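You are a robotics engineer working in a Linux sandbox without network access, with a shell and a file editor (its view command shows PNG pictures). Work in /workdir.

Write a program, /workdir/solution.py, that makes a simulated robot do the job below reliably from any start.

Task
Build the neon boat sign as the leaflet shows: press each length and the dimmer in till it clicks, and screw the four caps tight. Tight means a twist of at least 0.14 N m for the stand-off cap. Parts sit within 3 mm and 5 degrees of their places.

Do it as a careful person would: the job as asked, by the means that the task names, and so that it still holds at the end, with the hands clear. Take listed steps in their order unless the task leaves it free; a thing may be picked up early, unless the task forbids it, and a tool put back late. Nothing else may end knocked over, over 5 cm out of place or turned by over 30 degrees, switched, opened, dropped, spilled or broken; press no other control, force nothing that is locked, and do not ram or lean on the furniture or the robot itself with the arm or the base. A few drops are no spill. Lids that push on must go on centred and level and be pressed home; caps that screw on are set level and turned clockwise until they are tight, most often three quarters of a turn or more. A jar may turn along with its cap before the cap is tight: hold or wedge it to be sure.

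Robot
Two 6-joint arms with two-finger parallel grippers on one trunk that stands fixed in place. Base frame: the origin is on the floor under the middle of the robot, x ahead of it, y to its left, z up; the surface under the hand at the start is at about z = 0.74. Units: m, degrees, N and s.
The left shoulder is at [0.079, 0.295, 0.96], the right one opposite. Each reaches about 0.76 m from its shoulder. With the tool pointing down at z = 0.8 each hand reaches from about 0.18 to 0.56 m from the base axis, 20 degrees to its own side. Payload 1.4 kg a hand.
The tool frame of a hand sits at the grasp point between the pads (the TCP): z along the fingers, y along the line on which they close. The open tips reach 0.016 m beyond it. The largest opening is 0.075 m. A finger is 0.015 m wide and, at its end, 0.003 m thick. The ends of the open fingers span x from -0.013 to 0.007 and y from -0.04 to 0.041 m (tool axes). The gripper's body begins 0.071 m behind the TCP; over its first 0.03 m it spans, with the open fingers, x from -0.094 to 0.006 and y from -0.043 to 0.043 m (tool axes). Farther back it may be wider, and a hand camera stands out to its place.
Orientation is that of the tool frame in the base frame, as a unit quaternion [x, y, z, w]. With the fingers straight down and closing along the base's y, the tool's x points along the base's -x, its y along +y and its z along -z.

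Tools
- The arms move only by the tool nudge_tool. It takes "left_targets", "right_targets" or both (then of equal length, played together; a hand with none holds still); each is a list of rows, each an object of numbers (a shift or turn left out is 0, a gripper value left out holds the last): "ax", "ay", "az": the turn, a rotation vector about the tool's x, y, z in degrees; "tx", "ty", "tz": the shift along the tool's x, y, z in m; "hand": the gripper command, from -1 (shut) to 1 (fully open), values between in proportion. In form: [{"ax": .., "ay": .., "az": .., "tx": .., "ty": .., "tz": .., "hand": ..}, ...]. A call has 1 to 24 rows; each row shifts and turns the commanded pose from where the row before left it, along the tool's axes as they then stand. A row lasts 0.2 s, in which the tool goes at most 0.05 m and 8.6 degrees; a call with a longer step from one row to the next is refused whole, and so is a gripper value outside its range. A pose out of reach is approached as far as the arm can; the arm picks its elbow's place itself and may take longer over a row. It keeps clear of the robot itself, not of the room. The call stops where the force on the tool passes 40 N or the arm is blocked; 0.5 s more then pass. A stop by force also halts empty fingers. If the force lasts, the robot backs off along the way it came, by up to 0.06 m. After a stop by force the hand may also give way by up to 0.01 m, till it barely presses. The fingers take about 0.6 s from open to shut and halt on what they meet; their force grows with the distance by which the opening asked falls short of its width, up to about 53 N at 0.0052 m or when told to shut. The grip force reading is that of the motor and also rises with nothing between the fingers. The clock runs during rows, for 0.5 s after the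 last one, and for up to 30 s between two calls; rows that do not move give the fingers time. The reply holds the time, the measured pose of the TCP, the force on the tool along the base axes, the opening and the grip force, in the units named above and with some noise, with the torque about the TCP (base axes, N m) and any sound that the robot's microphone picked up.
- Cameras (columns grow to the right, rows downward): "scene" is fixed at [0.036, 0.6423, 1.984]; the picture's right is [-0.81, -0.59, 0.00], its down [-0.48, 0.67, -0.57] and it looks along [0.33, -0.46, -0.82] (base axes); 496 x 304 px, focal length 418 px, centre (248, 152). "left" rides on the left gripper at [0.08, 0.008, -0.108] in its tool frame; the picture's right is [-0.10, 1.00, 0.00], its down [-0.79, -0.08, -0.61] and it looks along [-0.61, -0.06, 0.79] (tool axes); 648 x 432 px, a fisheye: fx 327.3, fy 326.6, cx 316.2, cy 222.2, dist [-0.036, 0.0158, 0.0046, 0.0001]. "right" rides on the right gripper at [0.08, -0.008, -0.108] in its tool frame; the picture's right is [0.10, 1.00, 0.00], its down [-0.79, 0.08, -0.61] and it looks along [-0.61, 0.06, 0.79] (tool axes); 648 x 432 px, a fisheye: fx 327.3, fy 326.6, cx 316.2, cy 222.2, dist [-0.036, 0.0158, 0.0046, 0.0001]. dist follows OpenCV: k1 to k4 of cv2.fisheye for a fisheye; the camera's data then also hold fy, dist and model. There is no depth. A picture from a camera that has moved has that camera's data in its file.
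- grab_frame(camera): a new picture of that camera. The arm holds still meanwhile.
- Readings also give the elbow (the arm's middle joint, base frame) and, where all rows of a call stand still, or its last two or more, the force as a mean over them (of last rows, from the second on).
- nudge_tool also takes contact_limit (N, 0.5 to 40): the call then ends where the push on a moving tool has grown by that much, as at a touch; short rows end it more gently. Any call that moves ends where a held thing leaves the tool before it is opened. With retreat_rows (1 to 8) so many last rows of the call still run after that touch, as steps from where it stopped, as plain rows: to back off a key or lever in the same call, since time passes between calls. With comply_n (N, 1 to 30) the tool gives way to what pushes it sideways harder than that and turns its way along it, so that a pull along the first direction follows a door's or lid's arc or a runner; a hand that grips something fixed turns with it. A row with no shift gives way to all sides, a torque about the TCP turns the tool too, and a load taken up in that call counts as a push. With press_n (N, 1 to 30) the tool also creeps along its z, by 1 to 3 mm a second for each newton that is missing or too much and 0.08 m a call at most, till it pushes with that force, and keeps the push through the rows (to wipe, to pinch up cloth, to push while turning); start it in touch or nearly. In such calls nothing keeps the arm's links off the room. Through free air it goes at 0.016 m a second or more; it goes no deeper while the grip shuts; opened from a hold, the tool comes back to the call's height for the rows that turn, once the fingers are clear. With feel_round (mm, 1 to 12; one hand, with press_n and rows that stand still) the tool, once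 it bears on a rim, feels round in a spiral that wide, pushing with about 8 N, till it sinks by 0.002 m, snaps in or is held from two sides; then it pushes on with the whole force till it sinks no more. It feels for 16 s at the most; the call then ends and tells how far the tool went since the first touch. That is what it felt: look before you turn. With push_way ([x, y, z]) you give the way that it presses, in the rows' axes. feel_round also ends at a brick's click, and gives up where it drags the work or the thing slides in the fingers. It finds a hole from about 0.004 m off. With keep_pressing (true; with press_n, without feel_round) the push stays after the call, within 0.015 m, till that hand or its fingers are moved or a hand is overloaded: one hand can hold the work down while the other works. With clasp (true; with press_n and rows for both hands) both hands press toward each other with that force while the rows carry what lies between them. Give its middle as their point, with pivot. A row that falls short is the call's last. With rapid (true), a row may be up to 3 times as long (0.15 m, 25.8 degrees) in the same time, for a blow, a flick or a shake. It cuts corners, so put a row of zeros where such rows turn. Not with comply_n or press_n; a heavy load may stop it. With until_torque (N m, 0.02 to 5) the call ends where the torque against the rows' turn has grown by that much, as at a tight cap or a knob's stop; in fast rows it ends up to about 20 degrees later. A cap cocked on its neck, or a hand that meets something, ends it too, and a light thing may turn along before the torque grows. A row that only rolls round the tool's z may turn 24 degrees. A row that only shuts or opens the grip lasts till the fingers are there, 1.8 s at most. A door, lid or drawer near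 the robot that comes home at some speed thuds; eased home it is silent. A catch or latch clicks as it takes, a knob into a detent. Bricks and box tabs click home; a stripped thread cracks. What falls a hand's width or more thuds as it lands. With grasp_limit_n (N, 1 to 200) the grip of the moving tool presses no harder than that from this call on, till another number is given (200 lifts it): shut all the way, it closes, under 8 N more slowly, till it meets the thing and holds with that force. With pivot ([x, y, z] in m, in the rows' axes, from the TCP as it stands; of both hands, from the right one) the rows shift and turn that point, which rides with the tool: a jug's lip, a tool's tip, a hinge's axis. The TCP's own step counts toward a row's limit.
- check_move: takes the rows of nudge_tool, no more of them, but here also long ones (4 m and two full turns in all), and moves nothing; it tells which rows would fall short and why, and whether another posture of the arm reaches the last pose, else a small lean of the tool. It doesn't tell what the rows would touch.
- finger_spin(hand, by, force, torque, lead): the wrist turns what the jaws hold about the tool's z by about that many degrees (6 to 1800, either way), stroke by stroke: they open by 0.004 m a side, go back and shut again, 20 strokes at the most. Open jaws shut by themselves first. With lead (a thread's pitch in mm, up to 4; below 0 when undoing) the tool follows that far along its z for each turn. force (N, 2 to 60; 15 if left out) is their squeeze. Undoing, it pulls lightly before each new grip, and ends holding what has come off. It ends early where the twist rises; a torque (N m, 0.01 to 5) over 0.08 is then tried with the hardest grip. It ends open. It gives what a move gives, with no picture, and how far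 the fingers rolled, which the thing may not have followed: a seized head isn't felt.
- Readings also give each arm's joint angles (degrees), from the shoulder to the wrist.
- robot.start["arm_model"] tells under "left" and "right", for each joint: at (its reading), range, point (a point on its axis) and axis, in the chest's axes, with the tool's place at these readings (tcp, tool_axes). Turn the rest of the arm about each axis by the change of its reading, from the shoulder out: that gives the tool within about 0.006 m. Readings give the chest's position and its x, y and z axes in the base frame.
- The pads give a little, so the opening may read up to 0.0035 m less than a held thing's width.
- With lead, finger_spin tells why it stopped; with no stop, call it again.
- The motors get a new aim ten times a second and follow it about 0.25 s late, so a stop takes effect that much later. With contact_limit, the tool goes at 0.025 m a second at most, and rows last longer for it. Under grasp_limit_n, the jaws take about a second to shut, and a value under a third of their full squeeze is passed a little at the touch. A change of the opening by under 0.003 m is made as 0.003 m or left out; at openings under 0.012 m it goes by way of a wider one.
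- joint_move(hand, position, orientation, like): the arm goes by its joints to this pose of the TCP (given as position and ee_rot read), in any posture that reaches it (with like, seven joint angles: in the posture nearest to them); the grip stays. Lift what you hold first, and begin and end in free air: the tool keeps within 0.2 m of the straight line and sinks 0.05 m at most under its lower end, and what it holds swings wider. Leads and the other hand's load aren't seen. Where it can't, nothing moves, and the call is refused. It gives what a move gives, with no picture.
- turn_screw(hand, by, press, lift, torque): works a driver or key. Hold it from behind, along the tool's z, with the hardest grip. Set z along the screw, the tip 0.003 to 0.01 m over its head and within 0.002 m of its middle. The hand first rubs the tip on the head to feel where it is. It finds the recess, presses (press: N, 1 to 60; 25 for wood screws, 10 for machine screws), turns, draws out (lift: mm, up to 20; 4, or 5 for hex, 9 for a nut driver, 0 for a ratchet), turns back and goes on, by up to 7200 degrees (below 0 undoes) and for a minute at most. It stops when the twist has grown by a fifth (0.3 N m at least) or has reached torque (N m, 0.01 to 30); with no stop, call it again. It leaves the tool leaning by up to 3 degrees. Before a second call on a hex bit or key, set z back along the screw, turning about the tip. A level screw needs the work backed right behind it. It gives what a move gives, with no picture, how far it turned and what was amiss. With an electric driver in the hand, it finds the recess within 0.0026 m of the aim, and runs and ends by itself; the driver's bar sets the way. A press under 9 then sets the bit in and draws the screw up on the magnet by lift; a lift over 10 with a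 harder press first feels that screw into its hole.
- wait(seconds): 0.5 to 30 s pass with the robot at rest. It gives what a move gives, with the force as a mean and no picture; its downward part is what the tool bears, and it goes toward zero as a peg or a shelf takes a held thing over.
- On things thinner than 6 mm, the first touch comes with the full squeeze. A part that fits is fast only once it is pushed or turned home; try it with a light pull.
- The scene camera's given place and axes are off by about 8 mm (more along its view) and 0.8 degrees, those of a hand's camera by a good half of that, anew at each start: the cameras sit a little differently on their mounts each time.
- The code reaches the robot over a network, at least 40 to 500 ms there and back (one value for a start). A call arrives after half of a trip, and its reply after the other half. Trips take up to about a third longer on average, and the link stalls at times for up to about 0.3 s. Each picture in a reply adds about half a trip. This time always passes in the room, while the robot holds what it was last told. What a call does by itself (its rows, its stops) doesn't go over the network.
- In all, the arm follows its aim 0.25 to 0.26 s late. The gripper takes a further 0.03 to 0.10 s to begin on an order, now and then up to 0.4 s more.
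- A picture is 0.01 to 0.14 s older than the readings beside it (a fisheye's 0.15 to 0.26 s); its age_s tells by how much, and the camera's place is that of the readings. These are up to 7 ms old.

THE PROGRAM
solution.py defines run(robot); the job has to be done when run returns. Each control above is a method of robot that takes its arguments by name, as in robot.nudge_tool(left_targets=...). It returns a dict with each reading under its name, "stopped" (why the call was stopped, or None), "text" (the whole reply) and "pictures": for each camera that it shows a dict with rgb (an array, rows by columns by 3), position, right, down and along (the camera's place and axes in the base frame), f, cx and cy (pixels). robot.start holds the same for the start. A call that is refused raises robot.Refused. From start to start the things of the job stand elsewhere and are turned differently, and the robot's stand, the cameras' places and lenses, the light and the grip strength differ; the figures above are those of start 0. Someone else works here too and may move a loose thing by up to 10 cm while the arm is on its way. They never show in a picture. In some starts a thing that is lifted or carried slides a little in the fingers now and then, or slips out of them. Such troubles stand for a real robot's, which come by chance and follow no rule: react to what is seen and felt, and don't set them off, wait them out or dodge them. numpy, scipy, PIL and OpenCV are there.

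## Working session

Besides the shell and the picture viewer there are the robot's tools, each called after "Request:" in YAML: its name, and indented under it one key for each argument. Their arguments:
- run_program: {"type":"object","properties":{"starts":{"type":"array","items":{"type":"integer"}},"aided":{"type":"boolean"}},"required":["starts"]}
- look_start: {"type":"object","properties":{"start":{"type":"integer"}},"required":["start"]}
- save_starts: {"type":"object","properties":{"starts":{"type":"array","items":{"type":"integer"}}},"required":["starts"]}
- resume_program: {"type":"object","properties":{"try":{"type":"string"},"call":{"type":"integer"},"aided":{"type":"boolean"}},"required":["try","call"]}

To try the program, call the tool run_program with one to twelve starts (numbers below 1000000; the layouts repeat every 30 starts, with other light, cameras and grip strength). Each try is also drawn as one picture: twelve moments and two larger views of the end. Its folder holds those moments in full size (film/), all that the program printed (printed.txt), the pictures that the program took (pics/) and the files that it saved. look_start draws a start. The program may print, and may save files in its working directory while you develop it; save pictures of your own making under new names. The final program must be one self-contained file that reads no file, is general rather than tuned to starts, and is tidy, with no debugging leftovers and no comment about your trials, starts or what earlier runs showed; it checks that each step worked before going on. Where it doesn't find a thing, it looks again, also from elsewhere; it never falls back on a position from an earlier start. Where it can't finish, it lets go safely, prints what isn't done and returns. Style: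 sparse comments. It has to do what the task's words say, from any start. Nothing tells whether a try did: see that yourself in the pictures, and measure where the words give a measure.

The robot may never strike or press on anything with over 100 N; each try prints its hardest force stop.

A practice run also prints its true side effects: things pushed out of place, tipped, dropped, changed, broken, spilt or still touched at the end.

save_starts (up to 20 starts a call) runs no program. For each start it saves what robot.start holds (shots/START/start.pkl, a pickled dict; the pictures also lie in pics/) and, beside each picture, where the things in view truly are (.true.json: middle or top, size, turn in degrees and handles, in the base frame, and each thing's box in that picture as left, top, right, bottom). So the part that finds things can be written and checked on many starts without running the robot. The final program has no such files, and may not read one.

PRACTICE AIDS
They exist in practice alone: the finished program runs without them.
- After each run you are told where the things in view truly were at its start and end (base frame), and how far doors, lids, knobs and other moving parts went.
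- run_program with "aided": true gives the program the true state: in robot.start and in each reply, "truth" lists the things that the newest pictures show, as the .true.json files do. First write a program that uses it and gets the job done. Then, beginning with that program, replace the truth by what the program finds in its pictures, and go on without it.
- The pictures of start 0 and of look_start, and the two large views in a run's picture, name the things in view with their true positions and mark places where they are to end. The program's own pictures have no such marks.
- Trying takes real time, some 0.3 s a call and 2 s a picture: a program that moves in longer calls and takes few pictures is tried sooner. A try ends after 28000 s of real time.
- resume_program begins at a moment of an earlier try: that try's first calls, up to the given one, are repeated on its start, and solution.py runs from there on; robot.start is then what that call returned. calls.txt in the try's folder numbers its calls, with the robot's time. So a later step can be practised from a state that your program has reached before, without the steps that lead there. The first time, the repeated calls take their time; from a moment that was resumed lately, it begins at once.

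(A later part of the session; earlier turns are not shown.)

```bash
cd /workdir; cat src/40_arm.py src/50_bench.py
```

```text
# ---------------------------------------------------------------- the arms

# Joint offsets (degrees), then shift and turn of the arm's root and of its flange.
ERROR_MEAN = np.r_[np.zeros(8), -0.003, 0, -0.014, np.zeros(7)]
ERROR_SPREAD = np.r_[0.4, 0.6, 0.6, 2.5, 2, 0.7, np.array([9, 4, 3]) * MM, np.radians([0.2, 0.5, 0.5]),
                     np.array([8, 5, 7]) * MM, np.radians([0.7, 0.9, 4.5])]
SAG = np.array([0, 0.045, 0.022, 0.254, 0.607, 0])  # degrees per N m
BACKLASH = np.array([0.177, 0.097, 0.035, 0.057, 0.108, 0.066])
STIFFNESS = np.radians([80, 80, 80, 10, 10, 10])  # N m per degree
BIAS = np.array([0, -0.22, 0.05, -0.2, 0.04, 0])  # the middle of a joint's friction, degrees
JITTER = np.array([0.06, 0.14, 0.22, 0.13, 0.08, 0.1])  # how exactly a joint stops after a run
STICK = np.array([0.12, 0.17, 0.5, 0.15, 0.16, 0.1])  # and after a small step
LOW, HIGH = np.array([-100, -70, -68, -84, -78, -113]), np.array([100, 108, 74, 84, 78, 113])
ACROSS = 72  # how far an arm may swing in front of the trunk
SUBSETS, SHOULDER = grid(*[(0, 1)] * 6), np.eye(6)[1]
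MOST_LEAD = np.repeat((9.9, 7.8), 3)  # a joint that is led farther counts as blocked
MOST_PUSH, BODY_GAP = 44, 0.012
PUSHES = grid(*[np.linspace(-0.35, 0.35, 15)] * 2, (-1,))
TOLERANCE = np.array([0.0005, 0.0005, 0.0012])
LOOSE = np.diag(1 / np.r_[0.001, 0.001, 0.001, np.radians([2.5, 2.5, 2])])


def sag(hand, q):
    torque = weight_torque(hand, q)
    return SAG * torque + np.array([0, 0, 0, 0.16, 0, 0]) * np.tanh(torque / 0.1)


def true_tool(hand, errors, sagged):
    root = pose(None, arm_root(hand))
    return root @ twist(errors[6:12]) @ inv(root) @ forward(hand, sagged + errors[:6]) @ twist(errors[12:])


class Arm:
    """One arm: knows its true pose from its calibration, and steers its joints through their friction."""

    def __init__(self, robot, hand):
        self.robot, self.hand = robot, hand
        self.errors, self.mount, self.gain = ERROR_MEAN.copy(), MOUNT[hand], np.ones(3)
        self.aim, self.adrift, self.clicked = read_joints(hand, robot.start), True, False
        self.low, self.high, self.trails = LOW.copy(), HIGH.copy(), np.zeros((2, 6, 3)).tolist()
        (self.low if hand == 'left' else self.high)[0] = -SIDE[hand] * ACROSS
        self.read(robot.start)

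    def band(self, q):
        """How far a joint's reading trails its aim."""
        load = abs(weight_torque(self.hand, q))
        return np.array([0.35, 0.06, 1.1, 1.12, 1.03, 0.8]) + load * (0, 0.15, 0, 0, 0, 0)

    def hear(self, reply):
        self.clicked |= 'snap' in reply['text']

    def read(self, reply):
        reading = read_joints(self.hand, reply)
        self.q = reading - BACKLASH * np.clip(1.3 * (self.aim - reading) / self.band(reading), -1, 1)
        self.width, self.force = reply[self.hand + '_width'], np.array(reply[self.hand + '_ft_force'])
        self.reply = reply

    def tool_at(self, q):
        return true_tool(self.hand, self.errors, q + sag(self.hand, q))

    @property
    def tool(self):
        return self.tool_at(self.q)

    def sagged_joints(self, tools):
        root = pose(None, arm_root(self.hand))
        nominal = (root @ inv(twist(self.errors[6:12])) @ inv(root)) @ tools @ inv(twist(self.errors[12:]))
        return inverse(self.hand, nominal) - self.errors[:6]

    def joints(self, tools):
        """Joint angles for true tool poses; NaN for those out of reach."""
        sagged = self.sagged_joints(tools)
        q = sagged - sag(self.hand, sagged - sag(self.hand, sagged))
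        q[~np.all((q > self.low) & (q < self.high), -1)] = np.nan
        return q

    def near(self, tool, offset):
        """The shifted pose, leaned so that the sticky elbow need not turn on the way between the two."""
        q = self.sagged_joints(tool)
        leans = Rotation.from_rotvec(np.outer(np.linspace(-0.06, 0.06, 41), turn(2, np.nan_to_num(q[0]))[:, 1]))
        tools = pose(leans.as_matrix() @ tool[:3, :3], tool[:3, 3] + offset)
        bend = abs(self.joints(tools)[:, 2] - self.joints(tool)[2])
        return shifted(tool, offset) if np.isnan(bend).all() else tools[np.nanargmin(bend)]

    def send(self, aims, opening=None, opening_row=0, **options):
        """Plays joint aims as rows. A call that is cut short raises Trouble."""
        if self.adrift:
            self.jump(self.aim)
        rows, last = [], self.aim
        for aim in aims:
            for count in range(1, 200):
                poses = forward(self.hand, np.linspace(last, aim, count + 1))
                steps = untwist(inv(poses[:-1]) @ poses[1:])
                if norm(steps[:, :3]).max() < 0.048 and norm(steps[:, 3:]).max() < np.radians(8.4):
                    break
            rows += [dict(zip(('tx', 'ty', 'tz', 'ax', 'ay', 'az'), map(float, (*s[:3], *np.degrees(s[3:]))))) for s in steps]
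            last = aim
        for row, width in zip(rows[opening_row:], () if opening is None else np.atleast_1d(opening)):
            row['hand'] = float(np.clip(2 * width / WIDE_OPEN - 1, -1, 1))
        self.aim = last
        for first in range(0, len(rows), 24):
            try:
                reply = self.robot.nudge_tool(**{self.hand + '_targets': rows[first:first + 24]}, **options)
            except self.robot.Refused as refusal:
                reply = dict(self.reply, stopped=str(refusal), text='')
            self.hear(reply)
            if reply['stopped'] or 'out of reach' in reply['text']:
                self.aim, self.adrift = read_joints(self.hand, reply), True
                self.read(reply)
                raise Trouble(reply['stopped'] or 'a pose is out of reach')
        self.read(reply)

    def jump(self, q):
        """Moves by an absolute command, which also makes the aim known again."""
        tool, side = forward(self.hand, q), SIDE[self.hand]
        like = [-side * q[0], q[1], 0, q[2] + 90, q[3], side * q[4] + 90, -side * q[5]]
        self.adrift = False
        try:
            reply = self.robot.joint_move(hand=self.hand, position=tool[:3, 3].tolist(), like=[float(a) for a in like],
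                                          orientation=Rotation.from_matrix(tool[:3, :3]).as_quat().tolist())
        except self.robot.Refused:
            return
        self.aim = q
        self.hear(reply)
        self.read(reply)

    def lead(self, q, way):
        """The aim, less the angle, at which joints that turn this way come to rest."""
        back, forth = np.array([[np.median(seen[-25:]) for seen in side] for side in self.trails])
        return BIAS + way * (self.band(q) + BACKLASH) + (1 - way) / 2 * back + (1 + way) / 2 * forth

    def learn_friction(self, step):
        trail = self.aim - self.q - BIAS - np.sign(step) * (self.band(self.q) + BACKLASH)
        for j in np.flatnonzero((abs(step) > 1.2) & (abs(trail) < 0.8)):
            self.trails[int(step[j] > 0)][j].append(trail[j])

    def glide(self, path, opening=None, **options):
        """Follows joint poses, each joint led by its friction, and slows down at the end."""
        if not len(path) or np.isnan(path).any():
            raise Trouble('a pose is out of reach')
        aims, last, lead = [], self.q, self.aim - self.q
        for q in path:
            lead = np.where(abs(q - last) > 0.3, self.lead(q, np.sign(q - last)), lead)
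            aims.append(q + lead)
            last, step = q, q - last
        longest = max(abs(step).max(), 0.1)
        ending = [aims[-1] - step * rest / longest for rest in (5, 2, 0.6, 0, 0) if rest < longest]
        self.send(aims[:-1] + ending, opening, **options)
        self.learn_friction(step)
        self.adrift = abs(self.q - last).max() > 2.5
        if self.adrift: log('  ADRIFT',self.q-last) #dbg

    def miss(self, tool, q=None):
        now = self.tool_at(self.q if q is None else q)
        return np.r_[tool[:3, 3] - now[:3, 3], Rotation.from_matrix(tool[:3, :3] @ now[:3, :3].T).as_rotvec()]

    def step_to(self, tool, weights):
        """A joint move to a nearby pose, leaving still those joints whose jitter would do more harm than good."""
        def solve(parts, miss):
            return np.linalg.solve(np.swapaxes(parts, -1, -2) @ parts + np.eye(6) * 0.01, (miss @ parts)[..., None])[..., 0]

        jac, miss = weights @ np.radians(jacobian(self.hand, self.q)), weights @ self.miss(tool)
        steps = solve(jac * SUBSETS[:, None], miss)
        jitter = np.where(abs(steps) > 1.2, JITTER, STICK) * SUBSETS * norm(jac.T)
        best = (norm(steps @ jac.T - miss) ** 2 + norm(jitter) ** 2).argmin()
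        step = steps[best] + solve(jac * SUBSETS[best], weights @ self.miss(tool, self.q + steps[best]))
        return step * SUBSETS[best]

    def creep(self, step):
        """A short, slow move: takes up the slack in the joints that have to turn, then turns them together."""
        if not np.all((self.q + step > self.low - 2) & (self.q + step < self.high + 2)):
            raise Trouble('a pose is out of reach')
        way, middle = np.sign(step), self.lead(self.q, 0)
        start = self.q + np.where(way == 0, middle + 0.85 * (self.aim - self.q - middle), self.lead(self.q, way))
        start = np.where((way * (self.aim - start) > 0) & (abs(step) < 0.5), self.aim, start)
        aims = np.linspace(start, start + step, int(abs(step).max() / 1.2) + 2)
        self.send([*aims[int(abs(start - self.aim).max() < 0.6):], aims[-1]])
        self.learn_friction(step)

    def ease(self, tool, weights=LOOSE):
        self.creep(self.step_to(tool, weights))

    def settle(self, tool, weights=LOOSE, within=1.8, tries=4):
        """Creeps up on a nearby pose, till the weighted miss is small enough."""
        for _ in range(tries):
            if abs(weights @ self.miss(tool)).max() < within or not self.step_to(tool, weights).any():
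                break
            self.ease(tool, weights)

    def nod(self, q, depth):
        """The turn of the shoulder alone that lowers the tool so far: the one move that keeps to its line."""
        return SHOULDER * np.degrees(depth / -jacobian(self.hand, q)[2, 1])

    def raised(self, tool, height):
        q = self.joints(tool)
        if np.isnan(q).any():
            raise Trouble('a pose is out of reach')
        return self.tool_at(q - self.nod(q, height))

    def sink_to(self, tool, beyond):
        self.creep(self.nod(self.q, beyond - self.miss(tool)[2]))

    def aiming_weights(self, points):
        """Weighs a miss by what it does to these points, and hardly at all along the way that the shoulder lowers them."""
        levers = np.asarray(points) - self.tool[:3, 3]
        shifts = [np.c_[np.eye(3), np.cross(np.eye(3), lever).T] / TOLERANCE[:, None] for lever in levers]
        weights = np.concatenate(shifts + [np.eye(6)[3:] / np.radians(2)])
        way = unit(weights @ jacobian(self.hand, self.q)[:, 1])
        return weights - 0.7 * np.outer(way, way @ weights)

    def pushes(self, q, point, slants=PUSHES):
        """For pushes of various slants: the joints' leads for each newton downward, and the most newtons to be had."""
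        leads = slants @ jacobian(self.hand, q, point)[..., :3, :] / STIFFNESS
        most = np.minimum(1 / (abs(leads) / MOST_LEAD).max(-1), MOST_PUSH)
        room, left = off_body(self.hand, q)[..., None], off_body(self.hand, q[..., None, :] + leads * most[..., None])
        return leads, most * np.where(left < np.minimum(room, BODY_GAP), (room - BODY_GAP).clip(0) / (room - left).clip(1e-9), 1)

    def push(self, point, force):
        """Bears down on what the hand touches, at a slant if need be; tells whether the joints had that much to give."""
        leads, most = self.pushes(self.q, point)
        best = (np.minimum(most, force) - 8 * norm(PUSHES[:, :2]) ** 2).argmax()
        aim = self.q + leads[best] * min(most[best], force)
        self.send([*np.linspace(self.aim, aim, int(abs(aim - self.aim).max() / 2.5) + 2)[1:], aim])
        log('    push %.0f of %.0f slant'%(force,most[best]),PUSHES[best,:2],'F',self.force,'lead',self.aim-self.q,'w %.1f'%(self.width*1000),self.clicked) #dbg
        return most[best] >= force

    def grip(self, opening, **options):
        """Moves the fingers; before they open, it takes the strain off the joints."""
        try:
            self.send([self.q + self.lead(self.q, 0)] * 2 if opening else [self.aim], opening, -1, **options)
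        except Trouble:
            self.send([self.aim], opening, **options)

    def look(self):
        reply = self.robot.grab_frame(camera=self.hand)
        self.hear(reply)
        shot = reply['pictures'][self.hand]
        self.gain = table_gain(shot['rgb'], self.gain)
        picture = Picture(shot, self.gain, self.mount, self.width)
        picture.q, picture.hand = self.q, self.hand
        picture.place(self.tool)
        return picture


class Calibration:
    """Finds the arms' errors and the board's place from pictures of the board."""

    def __init__(self, arms):
        self.arms, self.views, self.board = arms, [], flat_pose(0.45, 0, BOARD_Z, 90)

    def add(self, picture, fit):
        if not self.views:
            self.board = flat_pose(*fit.pose[:2, 3], BOARD_Z, yaw_of(fit.pose))
        floor = np.diag(np.r_[[0.0003] * 3, np.radians([0.07] * 3)] ** 2)
        weight = np.linalg.cholesky(np.linalg.inv(np.linalg.inv(fit.information + np.eye(6) * 10) + floor)).T
        self.views.append([picture.hand, picture.q + sag(picture.hand, picture.q), inv(fit.pose) @ picture.camera, weight])
        self.solve(3 if len(self.views) < 20 else 1)

    def move_board(self, seen):
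        board = flat_pose(*seen[:2, 3], BOARD_Z, yaw_of(seen))
        for view in self.views:
            view[2] = inv(board) @ self.board @ view[2]
        self.board = board

    def solve(self, rounds):
        groups = {hand: [np.array(c) for c in zip(*(v[1:] for v in self.views if v[0] == hand))] for hand in self.arms}

        def misses(hand, errors, board):
            q, cameras, weights = groups[hand]
            seen = cameras @ inv(self.arms[hand].mount)
            modelled = inv(flat_pose(*board[:2], BOARD_Z, board[2])) @ true_tool(hand, errors, q)
            spin = Rotation.from_matrix(modelled[:, :3, :3] @ np.swapaxes(seen[:, :3, :3], 1, 2)).as_rotvec()
            return (weights @ np.c_[modelled[:, :3, 3] - seen[:, :3, 3], spin][..., None])[..., 0]

        spread = np.r_[ERROR_SPREAD, ERROR_SPREAD, 0.1, 0.1, 20]
        for _ in range(rounds):
            x = np.concatenate([arm.errors for arm in self.arms.values()] + [self.board[:2, 3], [yaw_of(self.board)]])
            normal, gradient = np.eye(39), (x - np.r_[ERROR_MEAN, ERROR_MEAN, x[36:]]) / spread
            for number, hand in enumerate(self.arms):
                if not groups[hand]:
                    continue
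                own = np.r_[18 * number:18 * number + 18, 36:39]
                values = np.array([misses(hand, v[:18], v[18:]) for v in x[own] + np.r_[[np.zeros(21)], np.diag(spread[own]) * 1e-4]])
                trust = np.repeat(1 / (1 + norm(values[0]) ** 2 / 100), 6)
                jac = (values[1:] - values[0]).reshape(21, -1) / 1e-4
                normal[np.ix_(own, own)] += (jac * trust) @ jac.T
                gradient[own] += (jac * trust) @ values[0].ravel()
            x -= np.linalg.solve(normal, gradient) * spread
            for number, arm in enumerate(self.arms.values()):
                arm.errors = x[18 * number:18 * number + 18]
            self.board = flat_pose(*x[36:38], BOARD_Z, x[38])
# ---------------------------------------------------------------- the bench: what lies where, and where there is room


def hand_points():
    """Points along a finger's edges, and points on the rest of the hand."""
    front, back = FINGER_RINGS[:3, 1], FINGER_RINGS[:3, 2]
    rails = [*FINGER_RINGS[:3].swapaxes(0, 1), (2 * front + back) / 3, (front + 2 * back) / 3]
    edges = np.concatenate([resample(rail[i:i + 2], step) for rail in rails for i, step in ((0, 0.003), (1, 0.007))])
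    body = [grid(np.linspace(-0.094, 0.008, 7), np.linspace(-0.045, 0.045, 6), (-0.071, -0.105)),
            grid(np.linspace(-0.052, 0.008, 4), (-0.04, 0.04), (-0.05,)),
            grid((-0.085, -0.005), (-0.04, 0.04), (-0.14, -0.2)),
            grid((0.03, 0.05), (-0.01, 0.01), (-0.11,))]
    return edges, np.concatenate(body)


FINGER_POINTS, BODY_POINTS = hand_points()
CAMERA_POINTS = grid((-0.015, 0.015), (-0.015, 0.015), (-0.026, 0.002))
KNOB = turn(2, np.arange(0, 360, 30)) @ (0.009, 0, 0.022)


def fingers(opening):
    return np.concatenate([finger(FINGER_POINTS, side, opening) for side in (1, -1)])


def fixtures(place):
    """Footprints, in the part's frame, of the clips, stops or stud at a place."""
    shape = place.shape
    if shape.name == 'cap':
        return [grid((-0.003, 0.003), (-0.003, 0.003), (0,))]
    line, along = shape.line, tangents(shape.line)
    spots = [(line[0] - 0.002 * along[0], along[0], 0.001, 0.004), (line[-1] + 0.002 * along[-1], along[-1], 0.001, 0.004)]
    for clip in place.clips:
        way = along[norm(line[:, :2] - clip).argmin()]
        spots += [(np.r_[clip, 0] + side * (shape.width / 2 + 0.0018) * np.cross(UP, way), way, 0.004, 0.0012) for side in (1, -1)]
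    return [at + grid((-long, long), (-wide, wide)) @ np.array([way, np.cross(UP, way)]) for at, way, long, wide in spots]


class Relief:
    """The heights of all that stands on the table, a millimetre to the cell."""

    def __init__(self, bench, without=None):
        self.fine = cv2.resize(bench.clutter(), None, fx=3, fy=3, interpolation=cv2.INTER_NEAREST)
        layers = [(BOARD_Z, apply(bench.board, grid(*np.outer(BOARD_HALF, (-1, 1)), (0,))))]
        solids = [(t.pose, t.shape) for t in bench.things if t is not without]
        for place in bench.places:
            seat = bench.board @ place.seat
            layers += [(BOARD_Z + CLIP_HEIGHT, apply(seat, outline)) for outline in fixtures(place)]
            solids += [(seat, place.shape)] * (place.state != 'empty')
        for frame, shape in solids:
            rings = apply(frame, shape.rings)
            layers += [(rings[..., 2].max(), np.concatenate(pair)) for pair in zip(rings, rings[1:])]
            if shape.name == 'dimmer':
                layers.append((apply(frame, KNOB)[:, 2].max(), apply(frame, KNOB)))
        for top, outline in sorted(layers, key=lambda layer: layer[0]):
            cv2.fillConvexPoly(self.fine, cv2.convexHull(self.cells(outline)), float(top))
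        self.fine = cv2.dilate(self.fine, np.ones((3, 3), np.uint8))
        self.coarse = cv2.dilate(self.fine, np.ones((19, 19), np.uint8))

    def cells(self, points):
        cells = np.rint((points[..., :2] - (TABLE[:2, 3] - TABLE_HALF)) / MM + 1).astype(np.int32)
        return np.clip(cells, 0, np.array(self.fine.shape[::-1], np.int32) - 1)

    def room_below(self, layer, points):
        cells = self.cells(points)
        return (points[..., 2] - layer[cells[..., 1], cells[..., 0]]).min(-1)

    def clearance(self, arm, tools, opening):
        """How far the hand could sink from each pose; negative where it would touch something."""
        body = apply(tools, np.r_[BODY_POINTS, apply(arm.mount, CAMERA_POINTS)])
        tips = apply(tools, fingers(opening))
        return np.minimum(self.room_below(self.fine, tips), self.room_below(self.coarse, body) - 0.005)


class Bench:
    def __init__(self, calibration):
        self.calibration, self.places, self.things = calibration, make_places(), []
        self.cells = apply(TABLE, plane_points(TABLE_HALF, CELL))
        self.bare, self.open, self.pale = (np.zeros(self.cells.shape[:2], bool) for _ in range(3))

    @property
    def board(self):
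        return self.calibration.board

    def off_board(self, points):
        return (abs(apply(inv(self.board), points)[..., :2]) - BOARD_HALF).max(-1)

    def is_on_table(self, points):
        cells = np.rint((points[..., :2] - TABLE[:2, 3] + TABLE_HALF) / CELL).astype(int)
        table = (self.bare | self.near_things(0.015)) & (self.off_board(self.cells) > 0)
        return table[cells[..., 1].clip(0, len(table) - 1), cells[..., 0].clip(0, table.shape[1] - 1)].mean() > 0.95

    def near(self, things, radius):
        near = np.zeros(self.bare.shape, np.uint8)
        for thing in things:
            line = np.rint((apply(inv(TABLE) @ thing.pose, thing.shape.line)[:, :2] + TABLE_HALF) / CELL).astype(np.int32)
            cv2.polylines(near, [np.r_[line, line[-1:]]], False, 1, int((2 * radius + thing.shape.width) / CELL))
        return near > 0

    def near_things(self, radius, without=None):
        return self.near([thing for thing in self.things if thing is not without], radius)

    def remove(self, thing):
        self.bare |= self.near_things(0.008) & ~self.near_things(0.008, thing)
        self.open |= self.near_things(0.02) & ~self.near_things(0.02, thing)
        self.things.remove(thing)

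    def forget(self, thing):
        self.bare &= ~self.near([thing], 0.003)
        self.things.remove(thing)

    def note(self, picture, stray=None):
        """Takes in what a picture shows of the table and of the parts on it, and of a stray part on the board."""
        at, clear = top_view(picture, 0)
        bare, floor, pale = (sample(picture.mask(colour), at) * clear > 0.9 for colour in ('table', 'floor', 'grey'))
        self.bare, self.open, self.pale = self.bare | bare, self.open | bare | floor, self.pale | pale
        for thing in [t for t in self.things if is_gone(picture, t)]:
            self.remove(thing)
        found = find_parts(picture, list({p.shape: 0 for p in self.places}), self.off_board(self.cells) < 0.003)
        if stray and not any(t.shape.upright is stray and self.off_board(t.pose[:3, 3]) < 0.04 for t in found):
            found += self.strays(picture, stray)
        for new in found:
            same = [t for t in self.things if overlap(t, new)]
            if all(new.distance < t.distance + 0.03 for t in same):
                new.misfits = [place for t in same for place in t.misfits]
                self.things = [t for t in self.things if t not in same] + [new]

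    def strays(self, picture, shape):
        """Parts of a kind that lie about on the board. One that has fallen into its place is noted as loose there."""
        def share_over(thing, place):
            line = apply(inv(self.board @ place.seat) @ thing.pose, thing.shape.line)
            return np.mean(norm((line[:, None] - place.shape.line)[..., :2]).min(1) < (0.005 if place.state == 'empty' else 0.009))

        filled = [p for p in self.places if p.state != 'empty' and tint(p.shape) == tint(shape)]
        skip = (self.off_board(self.cells) > 0.03) | self.near([Thing(p.shape, self.board @ p.seat) for p in filled], 0.004)
        found = [t for t in find_parts(picture, [shape], skip, STRAY_Z) if all(share_over(t, p) < 0.5 for p in filled)]
        for thing, place in itertools.product(found, self.places):
            if place.state == 'empty' and place.shape is thing.shape and thing in found and share_over(thing, place) == 1:
                place.state = 'loose'
                found.remove(thing)
        return found

    def clutter(self):
        """Heights for what is neither table nor part: small things are low, large ones may be tall."""
        unknown = np.uint8(~self.open & ~self.near_things(0.02) & (self.off_board(self.cells) > 0.035))
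        unknown &= cv2.dilate(np.uint8(self.pale & ~self.open), disc(10))
        large = cv2.dilate(cv2.morphologyEx(unknown, cv2.MORPH_OPEN, disc(8)), disc(8)) & unknown & (self.cells[..., 0] > 0.55)
        return np.float32(TABLE_Z + 0.02 * cv2.morphologyEx(unknown, cv2.MORPH_OPEN, disc(1)) + 0.25 * large)

    def free_spots(self, shape, thing=None):
        """Poses on the table with room around the part, and a cost for those with little."""
        free = (self.bare | self.near_things(0.006)) & ~self.near_things(0.003, thing) & (self.off_board(self.cells) > 0)
        room = cv2.distanceTransform(cv2.morphologyEx(np.uint8(free), cv2.MORPH_CLOSE, disc(1)), cv2.DIST_L2, 3) * CELL
        cells = np.argwhere(room[::8, ::8] > 0.02)[:, ::-1] * 8
        yaws = [0] if shape.name == 'cap' else np.arange(0, 360, 30)
        at, yaw = np.repeat(cells * CELL - TABLE_HALF, len(yaws), 0), np.tile(yaws, len(cells))
        local = flat_pose(*at.T, 0, yaw)
        line = np.rint((apply(local, shape.line)[..., :2] + TABLE_HALF) / CELL).astype(int)
        least = room[line[..., 1].clip(0, room.shape[0] - 1), line[..., 0].clip(0, room.shape[1] - 1)].min(1) - shape.width / 2
        keep = (least > (0.021 if shape is not shape.upright else 0.016)) & (local[:, 0, 3] + TABLE[0, 3] < 0.68)
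        return TABLE @ local[keep], (0.05 - least[keep]).clip(0) ** 2 * 1200


def is_gone(picture, thing):
    at = picture.pixels(thing.pose, thing.shape.line[None] + 0.008 * UP)
    near = norm(thing.pose[:3, 3] - picture.camera[:3, 3]) < max(thing.distance + 0.05, 0.3)
    return near and (sample(cv2.erode(picture.mask('table'), disc(4)) * picture.clear, at) > 0.9).mean() > 0.4


def overlap(a, b):
    return norm(apply(a.pose, a.shape.line)[:, None] - apply(b.pose, b.shape.line)).min() < 0.011
```

```bash
cd /workdir; cat src/60_plan.py src/70_hands.py
```

```text
# ---------------------------------------------------------------- planning grasps

PITCHES = (-30, -15, 0, 12, 24, 33, 41, 47, 52)
PAD = np.array([(x, 0, z) for x, z in grid(np.arange(-20, 6.5, 0.5), np.arange(0, 16.1, 0.5)) if x > -4.5 - 0.9 * (16 - z)]) * MM
GAP = 0.0045  # between an open finger and the part
HOVER = 0.04
EASY_ROLL = 3.2  # the cost up to which a length is rolled where it lies
SPREAD = np.linspace(0.013, 0.063, 6)  # openings by which one finger draws a length from its side onto its foot


class Grasps:
    """Tool poses in a part's frame, before and after the fingers have squared it up, with openings and costs."""

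    def __init__(self, shape, askew=False):
        rolls, skews = ((0, -10, 10, -20, 20), (0, -16, 16, -30, 30, -44, 44)) if askew else ((0,), (0,))
        pitches = PITCHES + ((28, 36, 38, 44) if askew and shape.radius < 0.04 else ())
        if len(shape.line) == 1:
            sites, headings, skews = np.zeros((15, 3)), np.arange(0, 180, 12), (0,)
            rolls = 0.7 * np.array(rolls)
        else:
            line = resample(shape.line, 0.002)
            picks = np.unique(np.linspace(2, len(line) - 3, min(len(line) - 4, 25)).round().astype(int))
            sites, headings = line[picks], np.degrees(np.arctan2(*tangents(line)[picks, 1::-1].T))
        tips = (0.0025, 0.0058) if shape.radius < 0.04 else (0.0025,)
        site, about, pitch, roll, skew, tip = grid(range(len(sites)), (0, 180), pitches, rolls, skews, tips).T
        self.sites, headings, slant = sites[site.astype(int)], headings[site.astype(int)], np.sin(np.radians(abs(roll)))
        self.opening = (shape.width + 0.011 * np.sin(np.radians(abs(skew)))) / np.cos(np.radians(skew)) + 2 * GAP
        tip = np.maximum(tip, 0.0012 + ((self.opening - shape.width) / 2 + 0.0027) * slant)
        middles = {}
        for angle in pitches:
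            pad = PAD @ (turn(1, -angle) @ DOWN).T
            middles[angle] = pad[pad[:, 2] < pad[:, 2].min() + 0.0065, 0].mean(), pad[:, 2].min()
        ahead, lowest = np.array([middles[angle] for angle in pitch]).T
        rise = (tip + shape.width / 2 * slant - 0.007) / np.cos(np.radians(roll)) - lowest
        centre = pose(turn(2, headings), self.sites + 0.007 * UP)
        hand = pose(turn(2, about)) @ pose(turn(1, -pitch) @ DOWN, np.c_[-ahead, 0 * rise, rise])
        self.tools, self.squared = centre @ pose(turn(2, skew) @ turn(0, roll)) @ hand, centre @ hand
        off_centre = norm(self.sites - shape.line.mean(0))
        self.cost = (((pitch - 5) / 38) ** 2 + 2 * (pitch > 50) + (tip > 0.0055) + (skew / 14) ** 2 + (roll / 9) ** 2
                     + (off_centre / 0.06) ** 2 + grip_flaws(shape, self.sites))
        bite = shape.height - tip - shape.width * slant  # of the upper finger
        self.cost += 3 * (bite < 0.0045) + np.where((bite < 0.0028) & (shape.name == 'cap'), np.inf, 0)


def grip_flaws(shape, sites):
    """Costs for gripping in a tight bend or at the very end."""
    if len(shape.line) == 1:
        return 0
    line = resample(shape.line, 0.002)
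    near = norm(sites[:, None] - line) < 0.008
    along = tangents(line)
    bend = np.array([angle_between(along[n][0], along[n][-1]) for n in near])
    return (bend / 40) ** 2 + 0.25 * (8 - near.sum(1)).clip(0) ** 1.5


grasps_for = functools.cache(Grasps)


@functools.cache
def touches_for(shape):
    """Poses in which one fingertip lies on a length's upper side, near its foot, and leaves it room to roll."""
    about, skew, pitch, roll, along = grid((0, 180), (0, -15, 15, -30, 30), (-15, 0, 12, 24), (0, 8, 16), (-0.3, 0, 0.3)).T
    rot = turn(2, skew) @ turn(0, -roll) @ turn(2, about) @ turn(1, -pitch) @ DOWN
    points = apply(pose(rot), np.where(about[:, None, None], *(finger(FINGER_POINTS, side, SPREAD[0]) for side in (-1, 1))))
    flat, early, late = (points @ turn(0, -angle)[:, 2] for angle in (0, 20, 60))
    rows, corner = np.arange(len(rot)), early.argmin(1)
    clear = (flat.min(1) > flat[rows, corner] - 0.001) & (late.min(1) > late[rows, corner] - 0.001)
    spots = np.c_[along * shape.line[-1, 0], np.tile((0.0035, 0.012), (len(rot), 1))]
    cost = ((pitch - 5) / 38) ** 2 + (skew / 25) ** 2 + ((roll - 6) / 12) ** 2 + 2 * abs(along)
    return pose(rot, spots - points[rows, corner])[clear], cost[clear]


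@functools.cache
def pokes_for(shape):
    """Poses, openings and costs for pressing a part about its middle: with shut fingertips, or one at each end of a chord."""
    sites = []
    for a, b in itertools.combinations_with_replacement(shape.line[1:-1], 2):
        span, off = norm(b - a), norm((a + b) / 2 - shape.centre)
        if off < 0.025 if span == 0 else off < 0.005 and shape.width + 0.008 < span < WIDE_OPEN + 0.003:
            headings = np.degrees(np.arctan2(*(b - a)[1::-1])) + np.array([90, 270]) if span else np.arange(0, 360, 20)
            sites += [(*(a + b)[:2] / 2, heading, max(round(span - 0.003, 3), 0), off) for heading in headings]
    (x, y, heading, opening, off), pitch = np.repeat(sites, len(PITCHES), 0).T, np.tile(PITCHES, len(sites))
    hands = pose(turn(1, -np.array(PITCHES)) @ DOWN)
    hands[:, :3, 3] = [-p[p[:, 2] < p[:, 2].min() + 0.0005].mean(0) for p in apply(hands, fingers(0))]
    tools = flat_pose(x, y, shape.height, heading) @ np.tile(hands, (len(sites), 1, 1))
    return tools, opening, (pitch / 30) ** 2 + (off / 0.006) ** 2 + (opening / 0.06) ** 2


def weakness(arm, tools, wanted):
    """A cost for poses in which the arm cannot press hard."""
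    cost, slants = np.zeros(wanted.shape), grid(*[(-0.25, 0, 0.25)] * 2, (-1,))
    most = arm.pushes(arm.sagged_joints(tools[wanted]), tools[wanted][:, :3, 3], slants)[1].max(-1)
    cost[wanted] = ((30 - most).clip(0) / 7) ** 2
    return cost


def strain(arm, tools, lift=HOVER):
    """A cost for joints near their limits and a hand near the body, at the poses or above them; infinite out of reach."""
    cost = 0
    for q in (arm.sagged_joints(tools), arm.sagged_joints(shifted(tools, lift * UP))):
        margin = np.nan_to_num(np.minimum(q - arm.low, arm.high - q), nan=-1)
        near = np.sum((1 - margin / (12, 12, 28, 12, 12, 12)).clip(0) ** 2, -1)
        room = np.where(margin.min(-1) > 3, 1.0, 0.0)
        close = (room > 0) & (tools[..., 0, 3] < 0.36)
        room[close] = off_body(arm.hand, q[close])
        cost = np.maximum(cost, np.where(room > 0, 4 * near + (q[..., 5] / 130) ** 2 + (4 - room / 0.007).clip(0) ** 2, np.inf))
    return cost


def clearances(relief, arm, tools, openings, wanted):
    """The hand's clearance at the wanted poses, each with its opening."""
    room = np.full(wanted.shape, -1.0)
    openings = np.broadcast_to(openings, wanted.shape)
    for opening in np.unique(openings[wanted]):
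        chosen = wanted & (openings == opening)
        room[chosen] = relief.clearance(arm, tools[chosen], opening)
    return room


def rate(relief, arm, tools, openings):
    cost = strain(arm, tools)
    return np.where(clearances(relief, arm, tools, openings, np.isfinite(cost)) > 0.0005, cost, np.inf)


def rate_seats(bench, relief, arm, place, holds):
    """For tool poses in the part's frame: the cost of seating it, the part's pose there, and how far short of home it stays."""
    shape = place.shape
    yaw, lean = grid(shape.turns, (0, -5, 5, -10, 10, -16, 16, -23, 23) if shape.on_side else (0,)).T
    slope = np.sin(np.radians(lean))
    seats = bench.board @ place.seat @ pose(turn(2, yaw)) @ pose(turn(0, lean), np.c_[0 * slope, 3 * slope, 6 * abs(slope)] * MM)
    tools = seats @ holds[:, None]
    cost = strain(arm, tools) + 0.8 * (lean != 0) + (lean / 9) ** 2
    room = np.minimum(*(clearances(relief, arm, tools, shape.width + gap, np.isfinite(cost)) for gap in (0, 0.006)))
    short = (0.0008 - room).clip(0)
    cost = np.where(short < 0.0075, cost + (short > 0) + (short / 0.004) ** 2 + weakness(arm, tools, short < 0.0075), np.inf)
    best = cost.argmin(1)
    rows = np.arange(len(holds))
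    return cost[rows, best], seats[best], short[rows, best]


def lever(shape, sites):
    """A cost for grips far from a part's middle, which tilt it when it is pressed."""
    off = norm(sites - shape.centre)
    return (off ** 2 - off.min() ** 2) / 0.014 ** 2


def repeats(failed, arm, holds):
    """A cost for holds like those that have failed."""
    gaps = [untwist(inv(move.hold) @ holds) / np.repeat((0.02, 0.4), 3) for move in failed if move.arm is arm]
    return sum(1.5 * np.exp(-norm(gap) ** 2) for gap in gaps)


def diverse(cost, grasps, count):
    """Indices of cheap grasps that differ from one another."""
    chosen, cost = [], cost.copy()
    while len(chosen) < count and np.isfinite(cost.min()):
        chosen.append(cost.argmin())
        alike = np.einsum('ij,nij->n', grasps.tools[chosen[-1], :3, :3], grasps.tools[:, :3, :3]) > 2.9
        cost[alike] += 1.5
        cost[chosen[-1]] = np.inf
    return chosen


def set_down(shape, hold):
    """The tool's pose, from a spot on the table, at which the held part or a finger meets the table."""
    points = np.r_[shape.points, apply(hold, fingers(shape.width + 0.003))]
    return shifted(hold, -points[:, 2].min() * UP)


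class Move:
    """What an arm is to do with a part: 'seat' it, 'roll' it onto its foot, 'carry' it to a spot on the table,
    or press it home, by a 'poke' or a 'regrip'."""

    def __init__(self, kind, cost, arm, thing, hold, squared=None, opening=0, spot=None):
        self.kind, self.cost, self.arm, self.thing = kind, cost, arm, thing
        self.hold, self.squared, self.opening, self.spot = hold, squared, opening, spot
        self.origin = thing and thing.pose[:3, 3]


def cheapest(moves):
    return min((move for move in moves if move and np.isfinite(move.cost)), key=lambda move: move.cost, default=None)


def plan_press(bench, arms, place, failed):
    """Plans how to press a part that lies loose in its place; each kind of move that has failed counts against it."""
    shape, relief, moves = place.shape, Relief(bench), []
    grasps = grasps_for(shape)
    kinds = {'poke': pokes_for(shape), 'regrip': (grasps.tools, grasps.opening - 0.002, grasps.cost + lever(shape, grasps.sites) + 3)}
    for arm, (kind, (holds, openings, cost)) in itertools.product(arms, kinds.items()):
        tools = bench.board @ place.seat @ holds
        cost = cost + rate(relief, arm, shifted(tools, (kind == 'poke') * MM * UP), openings) + repeats(failed, arm, holds)
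        cost += weakness(arm, tools, np.isfinite(cost)) + sum(1.5 + (move.arm is arm) for move in failed if move.kind == kind)
        moves.append(Move(kind, cost.min(), arm, None, holds[cost.argmin()], opening=openings[cost.argmin()]))
    return cheapest(moves)


class Planner:
    """Plans the next move that brings a loose part to its place."""

    def __init__(self, bench, arms, thing, place, failed=()):
        self.bench, self.arms, self.thing, self.place, self.failed = bench, arms, thing, place, failed
        self.relief, self.emptied = Relief(bench), Relief(bench, thing)
        self.final = grasps_for(place.shape)
        self.seat_costs = {arm: self.final.cost + self.seating(arm) for arm in arms}

    def seating(self, arm):
        cost = rate_seats(self.bench, self.relief, arm, self.place, self.final.tools)[0]
        return cost + lever(self.place.shape, self.final.sites)

    def best(self):
        if self.thing.shape is not self.place.shape:
            roll = self.roll(self.thing.pose)
            return roll if roll and roll.cost < EASY_ROLL else self.carry(False) or roll
        direct = None if is_raised(self.thing.pose) else cheapest(map(self.direct, self.arms))
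        if direct and direct.cost < min(cost.min() for cost in self.seat_costs.values()) + 3.5:
            return direct
        return cheapest([direct, self.carry(True)]) or self.carry(False)

    def direct(self, arm):
        cost = rate(self.relief, arm, self.thing.pose @ self.final.tools, self.final.opening)
        cost += self.seat_costs[arm] + repeats(self.failed, arm, self.final.tools)
        best = cost.argmin()
        return Move('seat', cost[best], arm, self.thing, self.final.tools[best], self.final.squared[best], self.final.opening[best])

    def roll(self, lies):
        shape = self.thing.shape
        swept = apply(lies, shape.line[:, None] + np.outer(np.arange(0, 0.026, 0.004), (0, 1, 0)))
        if self.emptied.room_below(self.emptied.fine, swept.reshape(-1, 3)) < -0.002 or not self.bench.is_on_table(swept):
            return None
        holds, cost = touches_for(shape)
        tools, moves = shifted(lies @ holds, -0.003 * UP), []
        cost = cost + sum(1.5 for move in self.failed if move.kind == 'roll' and norm(move.origin - lies[:3, 3]) < 0.05)
        for arm in self.arms:
            cramped = (0.27 - norm(tools[:, :2, 3] - arm_root(arm.hand)[:2])).clip(0)  # there the shoulder presses askew
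            costs = cost + (cramped / 0.04) ** 2 + strain(arm, tools) + repeats(self.failed, arm, holds)
            for opening in np.arange(SPREAD[0], SPREAD[-1] + 0.006, 0.005):
                costs[clearances(self.emptied, arm, tools, opening, np.isfinite(costs)) < 0] = np.inf
            moves.append(Move('roll', costs.min(), arm, self.thing, holds[costs.argmin()], opening=SPREAD[0]))
        return cheapest(moves)

    def rolls_easily(self, lies):
        roll = self.roll(lies)
        return roll and roll.cost < EASY_ROLL - 1

    def carry(self, last):
        """A move on the table: the last one before seating, or else one toward a handier spot."""
        shape, (spots, crowded) = self.thing.shape, self.bench.free_spots(self.thing.shape, self.thing)
        finals = [(arm, i) for arm in self.arms for i in diverse(self.seat_costs[arm], self.final, 4)]
        if not finals or not len(spots):
            return None
        if last:
            after = np.array([self.seat_costs[arm][i] + strain(arm, spots @ self.final.tools[i]) for arm, i in finals])
        else:
            root = arm_root(min(finals, key=lambda f: self.seat_costs[f[0]][f[1]])[0].hand)
            after = (abs(norm(spots[:, :2, 3] - root[:2]) - 0.36)[None] / 0.05) ** 1.5
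        worth = after.min(0) + crowded + 2 * norm(spots[:, :2, 3] - self.thing.pose[:2, 3])
        order = np.argsort(worth)[:np.isfinite(worth).sum()]
        spots, worth, follow = spots[order], worth[order], after.argmin(0)[order]
        grasps, options = grasps_for(shape, True), []
        for arm in self.arms:
            picks = rate(self.relief, arm, self.thing.pose @ grasps.tools, grasps.opening)
            picks += grasps.cost + repeats(self.failed, arm, grasps.tools)
            for index in diverse(picks, grasps, 4):
                hold = set_down(shape, grasps.squared[index])
                cost = picks[index] + worth + strain(arm, spots @ hold)
                options += [(cost[s], arm, index, hold, s) for s in np.argsort(cost)[:150] if np.isfinite(cost[s])]
        for cost, arm, index, hold, s in sorted(options, key=lambda o: o[0]):
            checks = [(arm, hold)] + [(a, self.final.tools[i]) for a, i in finals[follow[s]:follow[s] + last]]
            if (all(self.emptied.clearance(a, shifted(spots[s] @ h, MM * UP), shape.width + 0.01) > 0 for a, h in checks)
                    and (shape is shape.upright or self.rolls_easily(spots[s]))):
                return Move('carry', cost + 2.5, arm, self.thing, grasps.tools[index], grasps.squared[index],
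                            grasps.opening[index], spots[s])
        return None
# ---------------------------------------------------------------- getting about and looking

HOME = np.array([0.0, 5, 5, 75, 0, 0])
GAZE = unit(np.array([0, -0.2, 1]))  # toward the free part of a hand's picture
VIEW_ANGLES = grid(np.arange(-90, 91, 15), np.arange(-30, 46, 7.5), np.arange(-24, 25, 12))


class Cell:
    """Both arms at the bench."""

    def __init__(self, robot):
        self.robot, self.arms = robot, {hand: Arm(robot, hand) for hand in SIDE}
        self.calibration = Calibration(self.arms)
        self.bench = Bench(self.calibration)
        self.busy, self.held, self.grasp, self.first_grasp = self.arms['left'], None, None, None
        self.board_in_doubt, self.misses, self.random = False, [], np.random.default_rng(0)

    @property
    def clicked(self):
        return any(arm.clicked for arm in self.arms.values())

    def listen_anew(self):
        for arm in self.arms.values():
            arm.clicked = False

    def load(self, tools):
        return apply(tools @ inv(self.grasp), self.held.shape.points[::7])

    def route(self, arm, goal):
        """A joint path that keeps the hand and its load off the things on the table, and off the robot."""
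        def room(q):
            tools = arm.tool_at(q)
            below = relief.clearance(arm, tools, arm.width)
            if self.held:
                below = np.minimum(below, relief.room_below(relief.fine, self.load(tools)))
            return np.c_[below, off_body(arm.hand, q) + 0.01]

        relief = Relief(self.bench)
        ends = np.array([arm.q, goal])
        first, last = np.minimum(room(ends) - 0.004, 0.03)
        for drawn in sorted(grid(*[(0, 0.2, 0.5, 1)] * 2), key=sum):
            needs = (first, np.minimum(np.maximum(first, last) + 0.03 * drawn.any(), 0.03), last)
            path = np.r_[ends[:1], ends + drawn[:, None] * (HOME - ends) * (0, 1, 1, 1, 1, 0), ends[1:]]
            if all(np.all(room(np.linspace(a, b, int(abs(b - a).max() / 2) + 2)) > need) for a, b, need in zip(path, path[1:], needs)):
                break
        return [b for a, b in zip(path, path[1:]) if abs(b - a).max() > 0.01] or [goal]

    def park(self, arm):
        parked = HOME + (60 * SIDE[arm.hand], 0, 0, 0, 0, 0)
        if abs(arm.q - parked).max() > 5:
            arm.glide(self.route(arm, parked))

    def travel(self, arm, tools, opening=None):
        """Goes to the first of the poses and on through the others, with the other arm out of the way."""
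        goals = arm.joints(np.array(tools))
        if np.isnan(goals).any():
            raise Trouble('a pose is out of reach')
        self.busy = arm
        for other in self.arms.values():
            if other is not arm:
                self.park(other)
        arm.glide([*self.route(arm, goals[0]), *goals[1:]], opening)

    def view(self, arm, point, distance, wish=(0, -10, 0), room=0.04, rate_eyes=None):
        """Takes a picture of a point, with the tool's heading, pitch and roll near those wished for."""
        point = np.array(point, float)
        away = point - arm_root(arm.hand)
        heading, pitch, roll = VIEW_ANGLES.T
        rot = turn(2, np.degrees(np.arctan2(away[1], away[0])) + heading) @ turn(1, -pitch) @ turn(0, roll) @ DOWN @ arm.mount[:3, :3]
        eyes = point - distance * rot @ GAZE
        tools = pose(rot, eyes) @ inv(arm.mount)
        cost = strain(arm, tools, 0) + norm((VIEW_ANGLES - wish) / (45, 20, 20)) ** 2 + (rate_eyes(eyes) if rate_eyes else 0)
        hidden = np.all(abs(np.linspace(eyes, point, 12)) < np.add(BASE_CORNER, 0.02), -1).any(0)
        cost[hidden | (clearances(Relief(self.bench), arm, tools, WIDE_OPEN, np.isfinite(cost)) < room)] = np.inf
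        with contextlib.suppress(Trouble):
            if np.isfinite(cost.min()):
                self.travel(arm, [tools[cost.argmin()]], None if self.held else WIDE_OPEN)
                return arm.look()
        return None

    def nearest_arm(self, point):
        return self.arms['left' if point[1] > 0 else 'right']

    def survey(self):
        """Looks over the table, and calibrates each camera on its fingers and each arm on the board."""
        pictures = []
        for arm in self.arms.values():
            side = SIDE[arm.hand]
            spots = ((0.36, 0.55), (0.6, 0.55), (0.6, 0.27), (0.33, 0.25), (0.3, 0), (0.47, 0))
            own = [p for p in (self.view(arm, (x, side * y, TABLE_Z), 0.37) for x, y in spots) if p]
            self.find_mount(arm, own)
            self.calibrate(arm, own)
            pictures += own
        for picture in pictures:
            picture.place(self.arms[picture.hand].tool_at(picture.q))
            self.bench.note(picture)

    def find_mount(self, arm, pictures):
        """Finds the camera on the hand; if the fingers do not stand out, it looks at them over more of the table."""
        for x, y in grid((0.55, 0.45, 0.65), (0.45, 0.3, 0.6)):
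            mount = fit_mount(arm.hand, pictures) if pictures else None
            if mount is not None:
                arm.mount = mount
                for picture in pictures:
                    picture.set_mount(mount)
                return
            pictures += filter(None, [self.view(arm, (x, SIDE[arm.hand] * y, TABLE_Z), 0.2)])
        raise Trouble('the %s camera does not show the fingers' % arm.hand)

    def add_board_view(self, picture):
        """Finds the board near where it is expected, or else anywhere."""
        picture.place(self.arms[picture.hand].tool_at(picture.q))
        fit = self.calibration.views and find_board_near(picture, self.bench.places, [self.bench.board])
        fit = fit or search_board(picture, self.bench.places)
        if fit:
            self.calibration.add(picture, fit)
        return bool(fit)

    def board_views(self, arm):
        for heading, x, y in grid((0, 40), (0.45, 0.38, 0.52), (-0.05, -0.18, 0.08)):
            picture = self.view(arm, (x, y, TABLE_Z), 0.34, (SIDE[arm.hand] * heading, -10, 0))
            if picture:
                yield picture
        raise Trouble('the board is nowhere to be seen')

    def find_board_again(self, arm):
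        for picture in self.board_views(arm):
            fit = search_board(picture, self.bench.places)
            closer = fit and self.view(arm, fit.pose[:3, 3], 0.25)
            fit = closer and find_board_near(closer, self.bench.places, [fit.pose])
            if fit:
                self.calibration.move_board(fit.pose)
                self.board_in_doubt = False
                self.bench.note(picture)
                return

    def calibrate(self, arm, pictures):
        side = SIDE[arm.hand]
        if not sum(self.add_board_view(p) for p in pictures[:-4:-1]):
            any(map(self.add_board_view, self.board_views(arm)))
        wishes = (((0, 0), (-50, 0, 0)), ((0.05, 0.05), (0, 25, 20)), ((0.03, -0.07), (0, 20, -20)),
                  ((-0.06, -0.04), (50, -10, 0)), ((-0.05, 0.07), (0, -15, 0)), ((0.02, 0.08), (70, 5, 0)))
        for (x, y), wish in wishes:
            picture = self.view(arm, self.bench.board[:3, 3] + (x, side * y, 0), 0.22, wish)
            if picture:
                self.add_board_view(picture)
```

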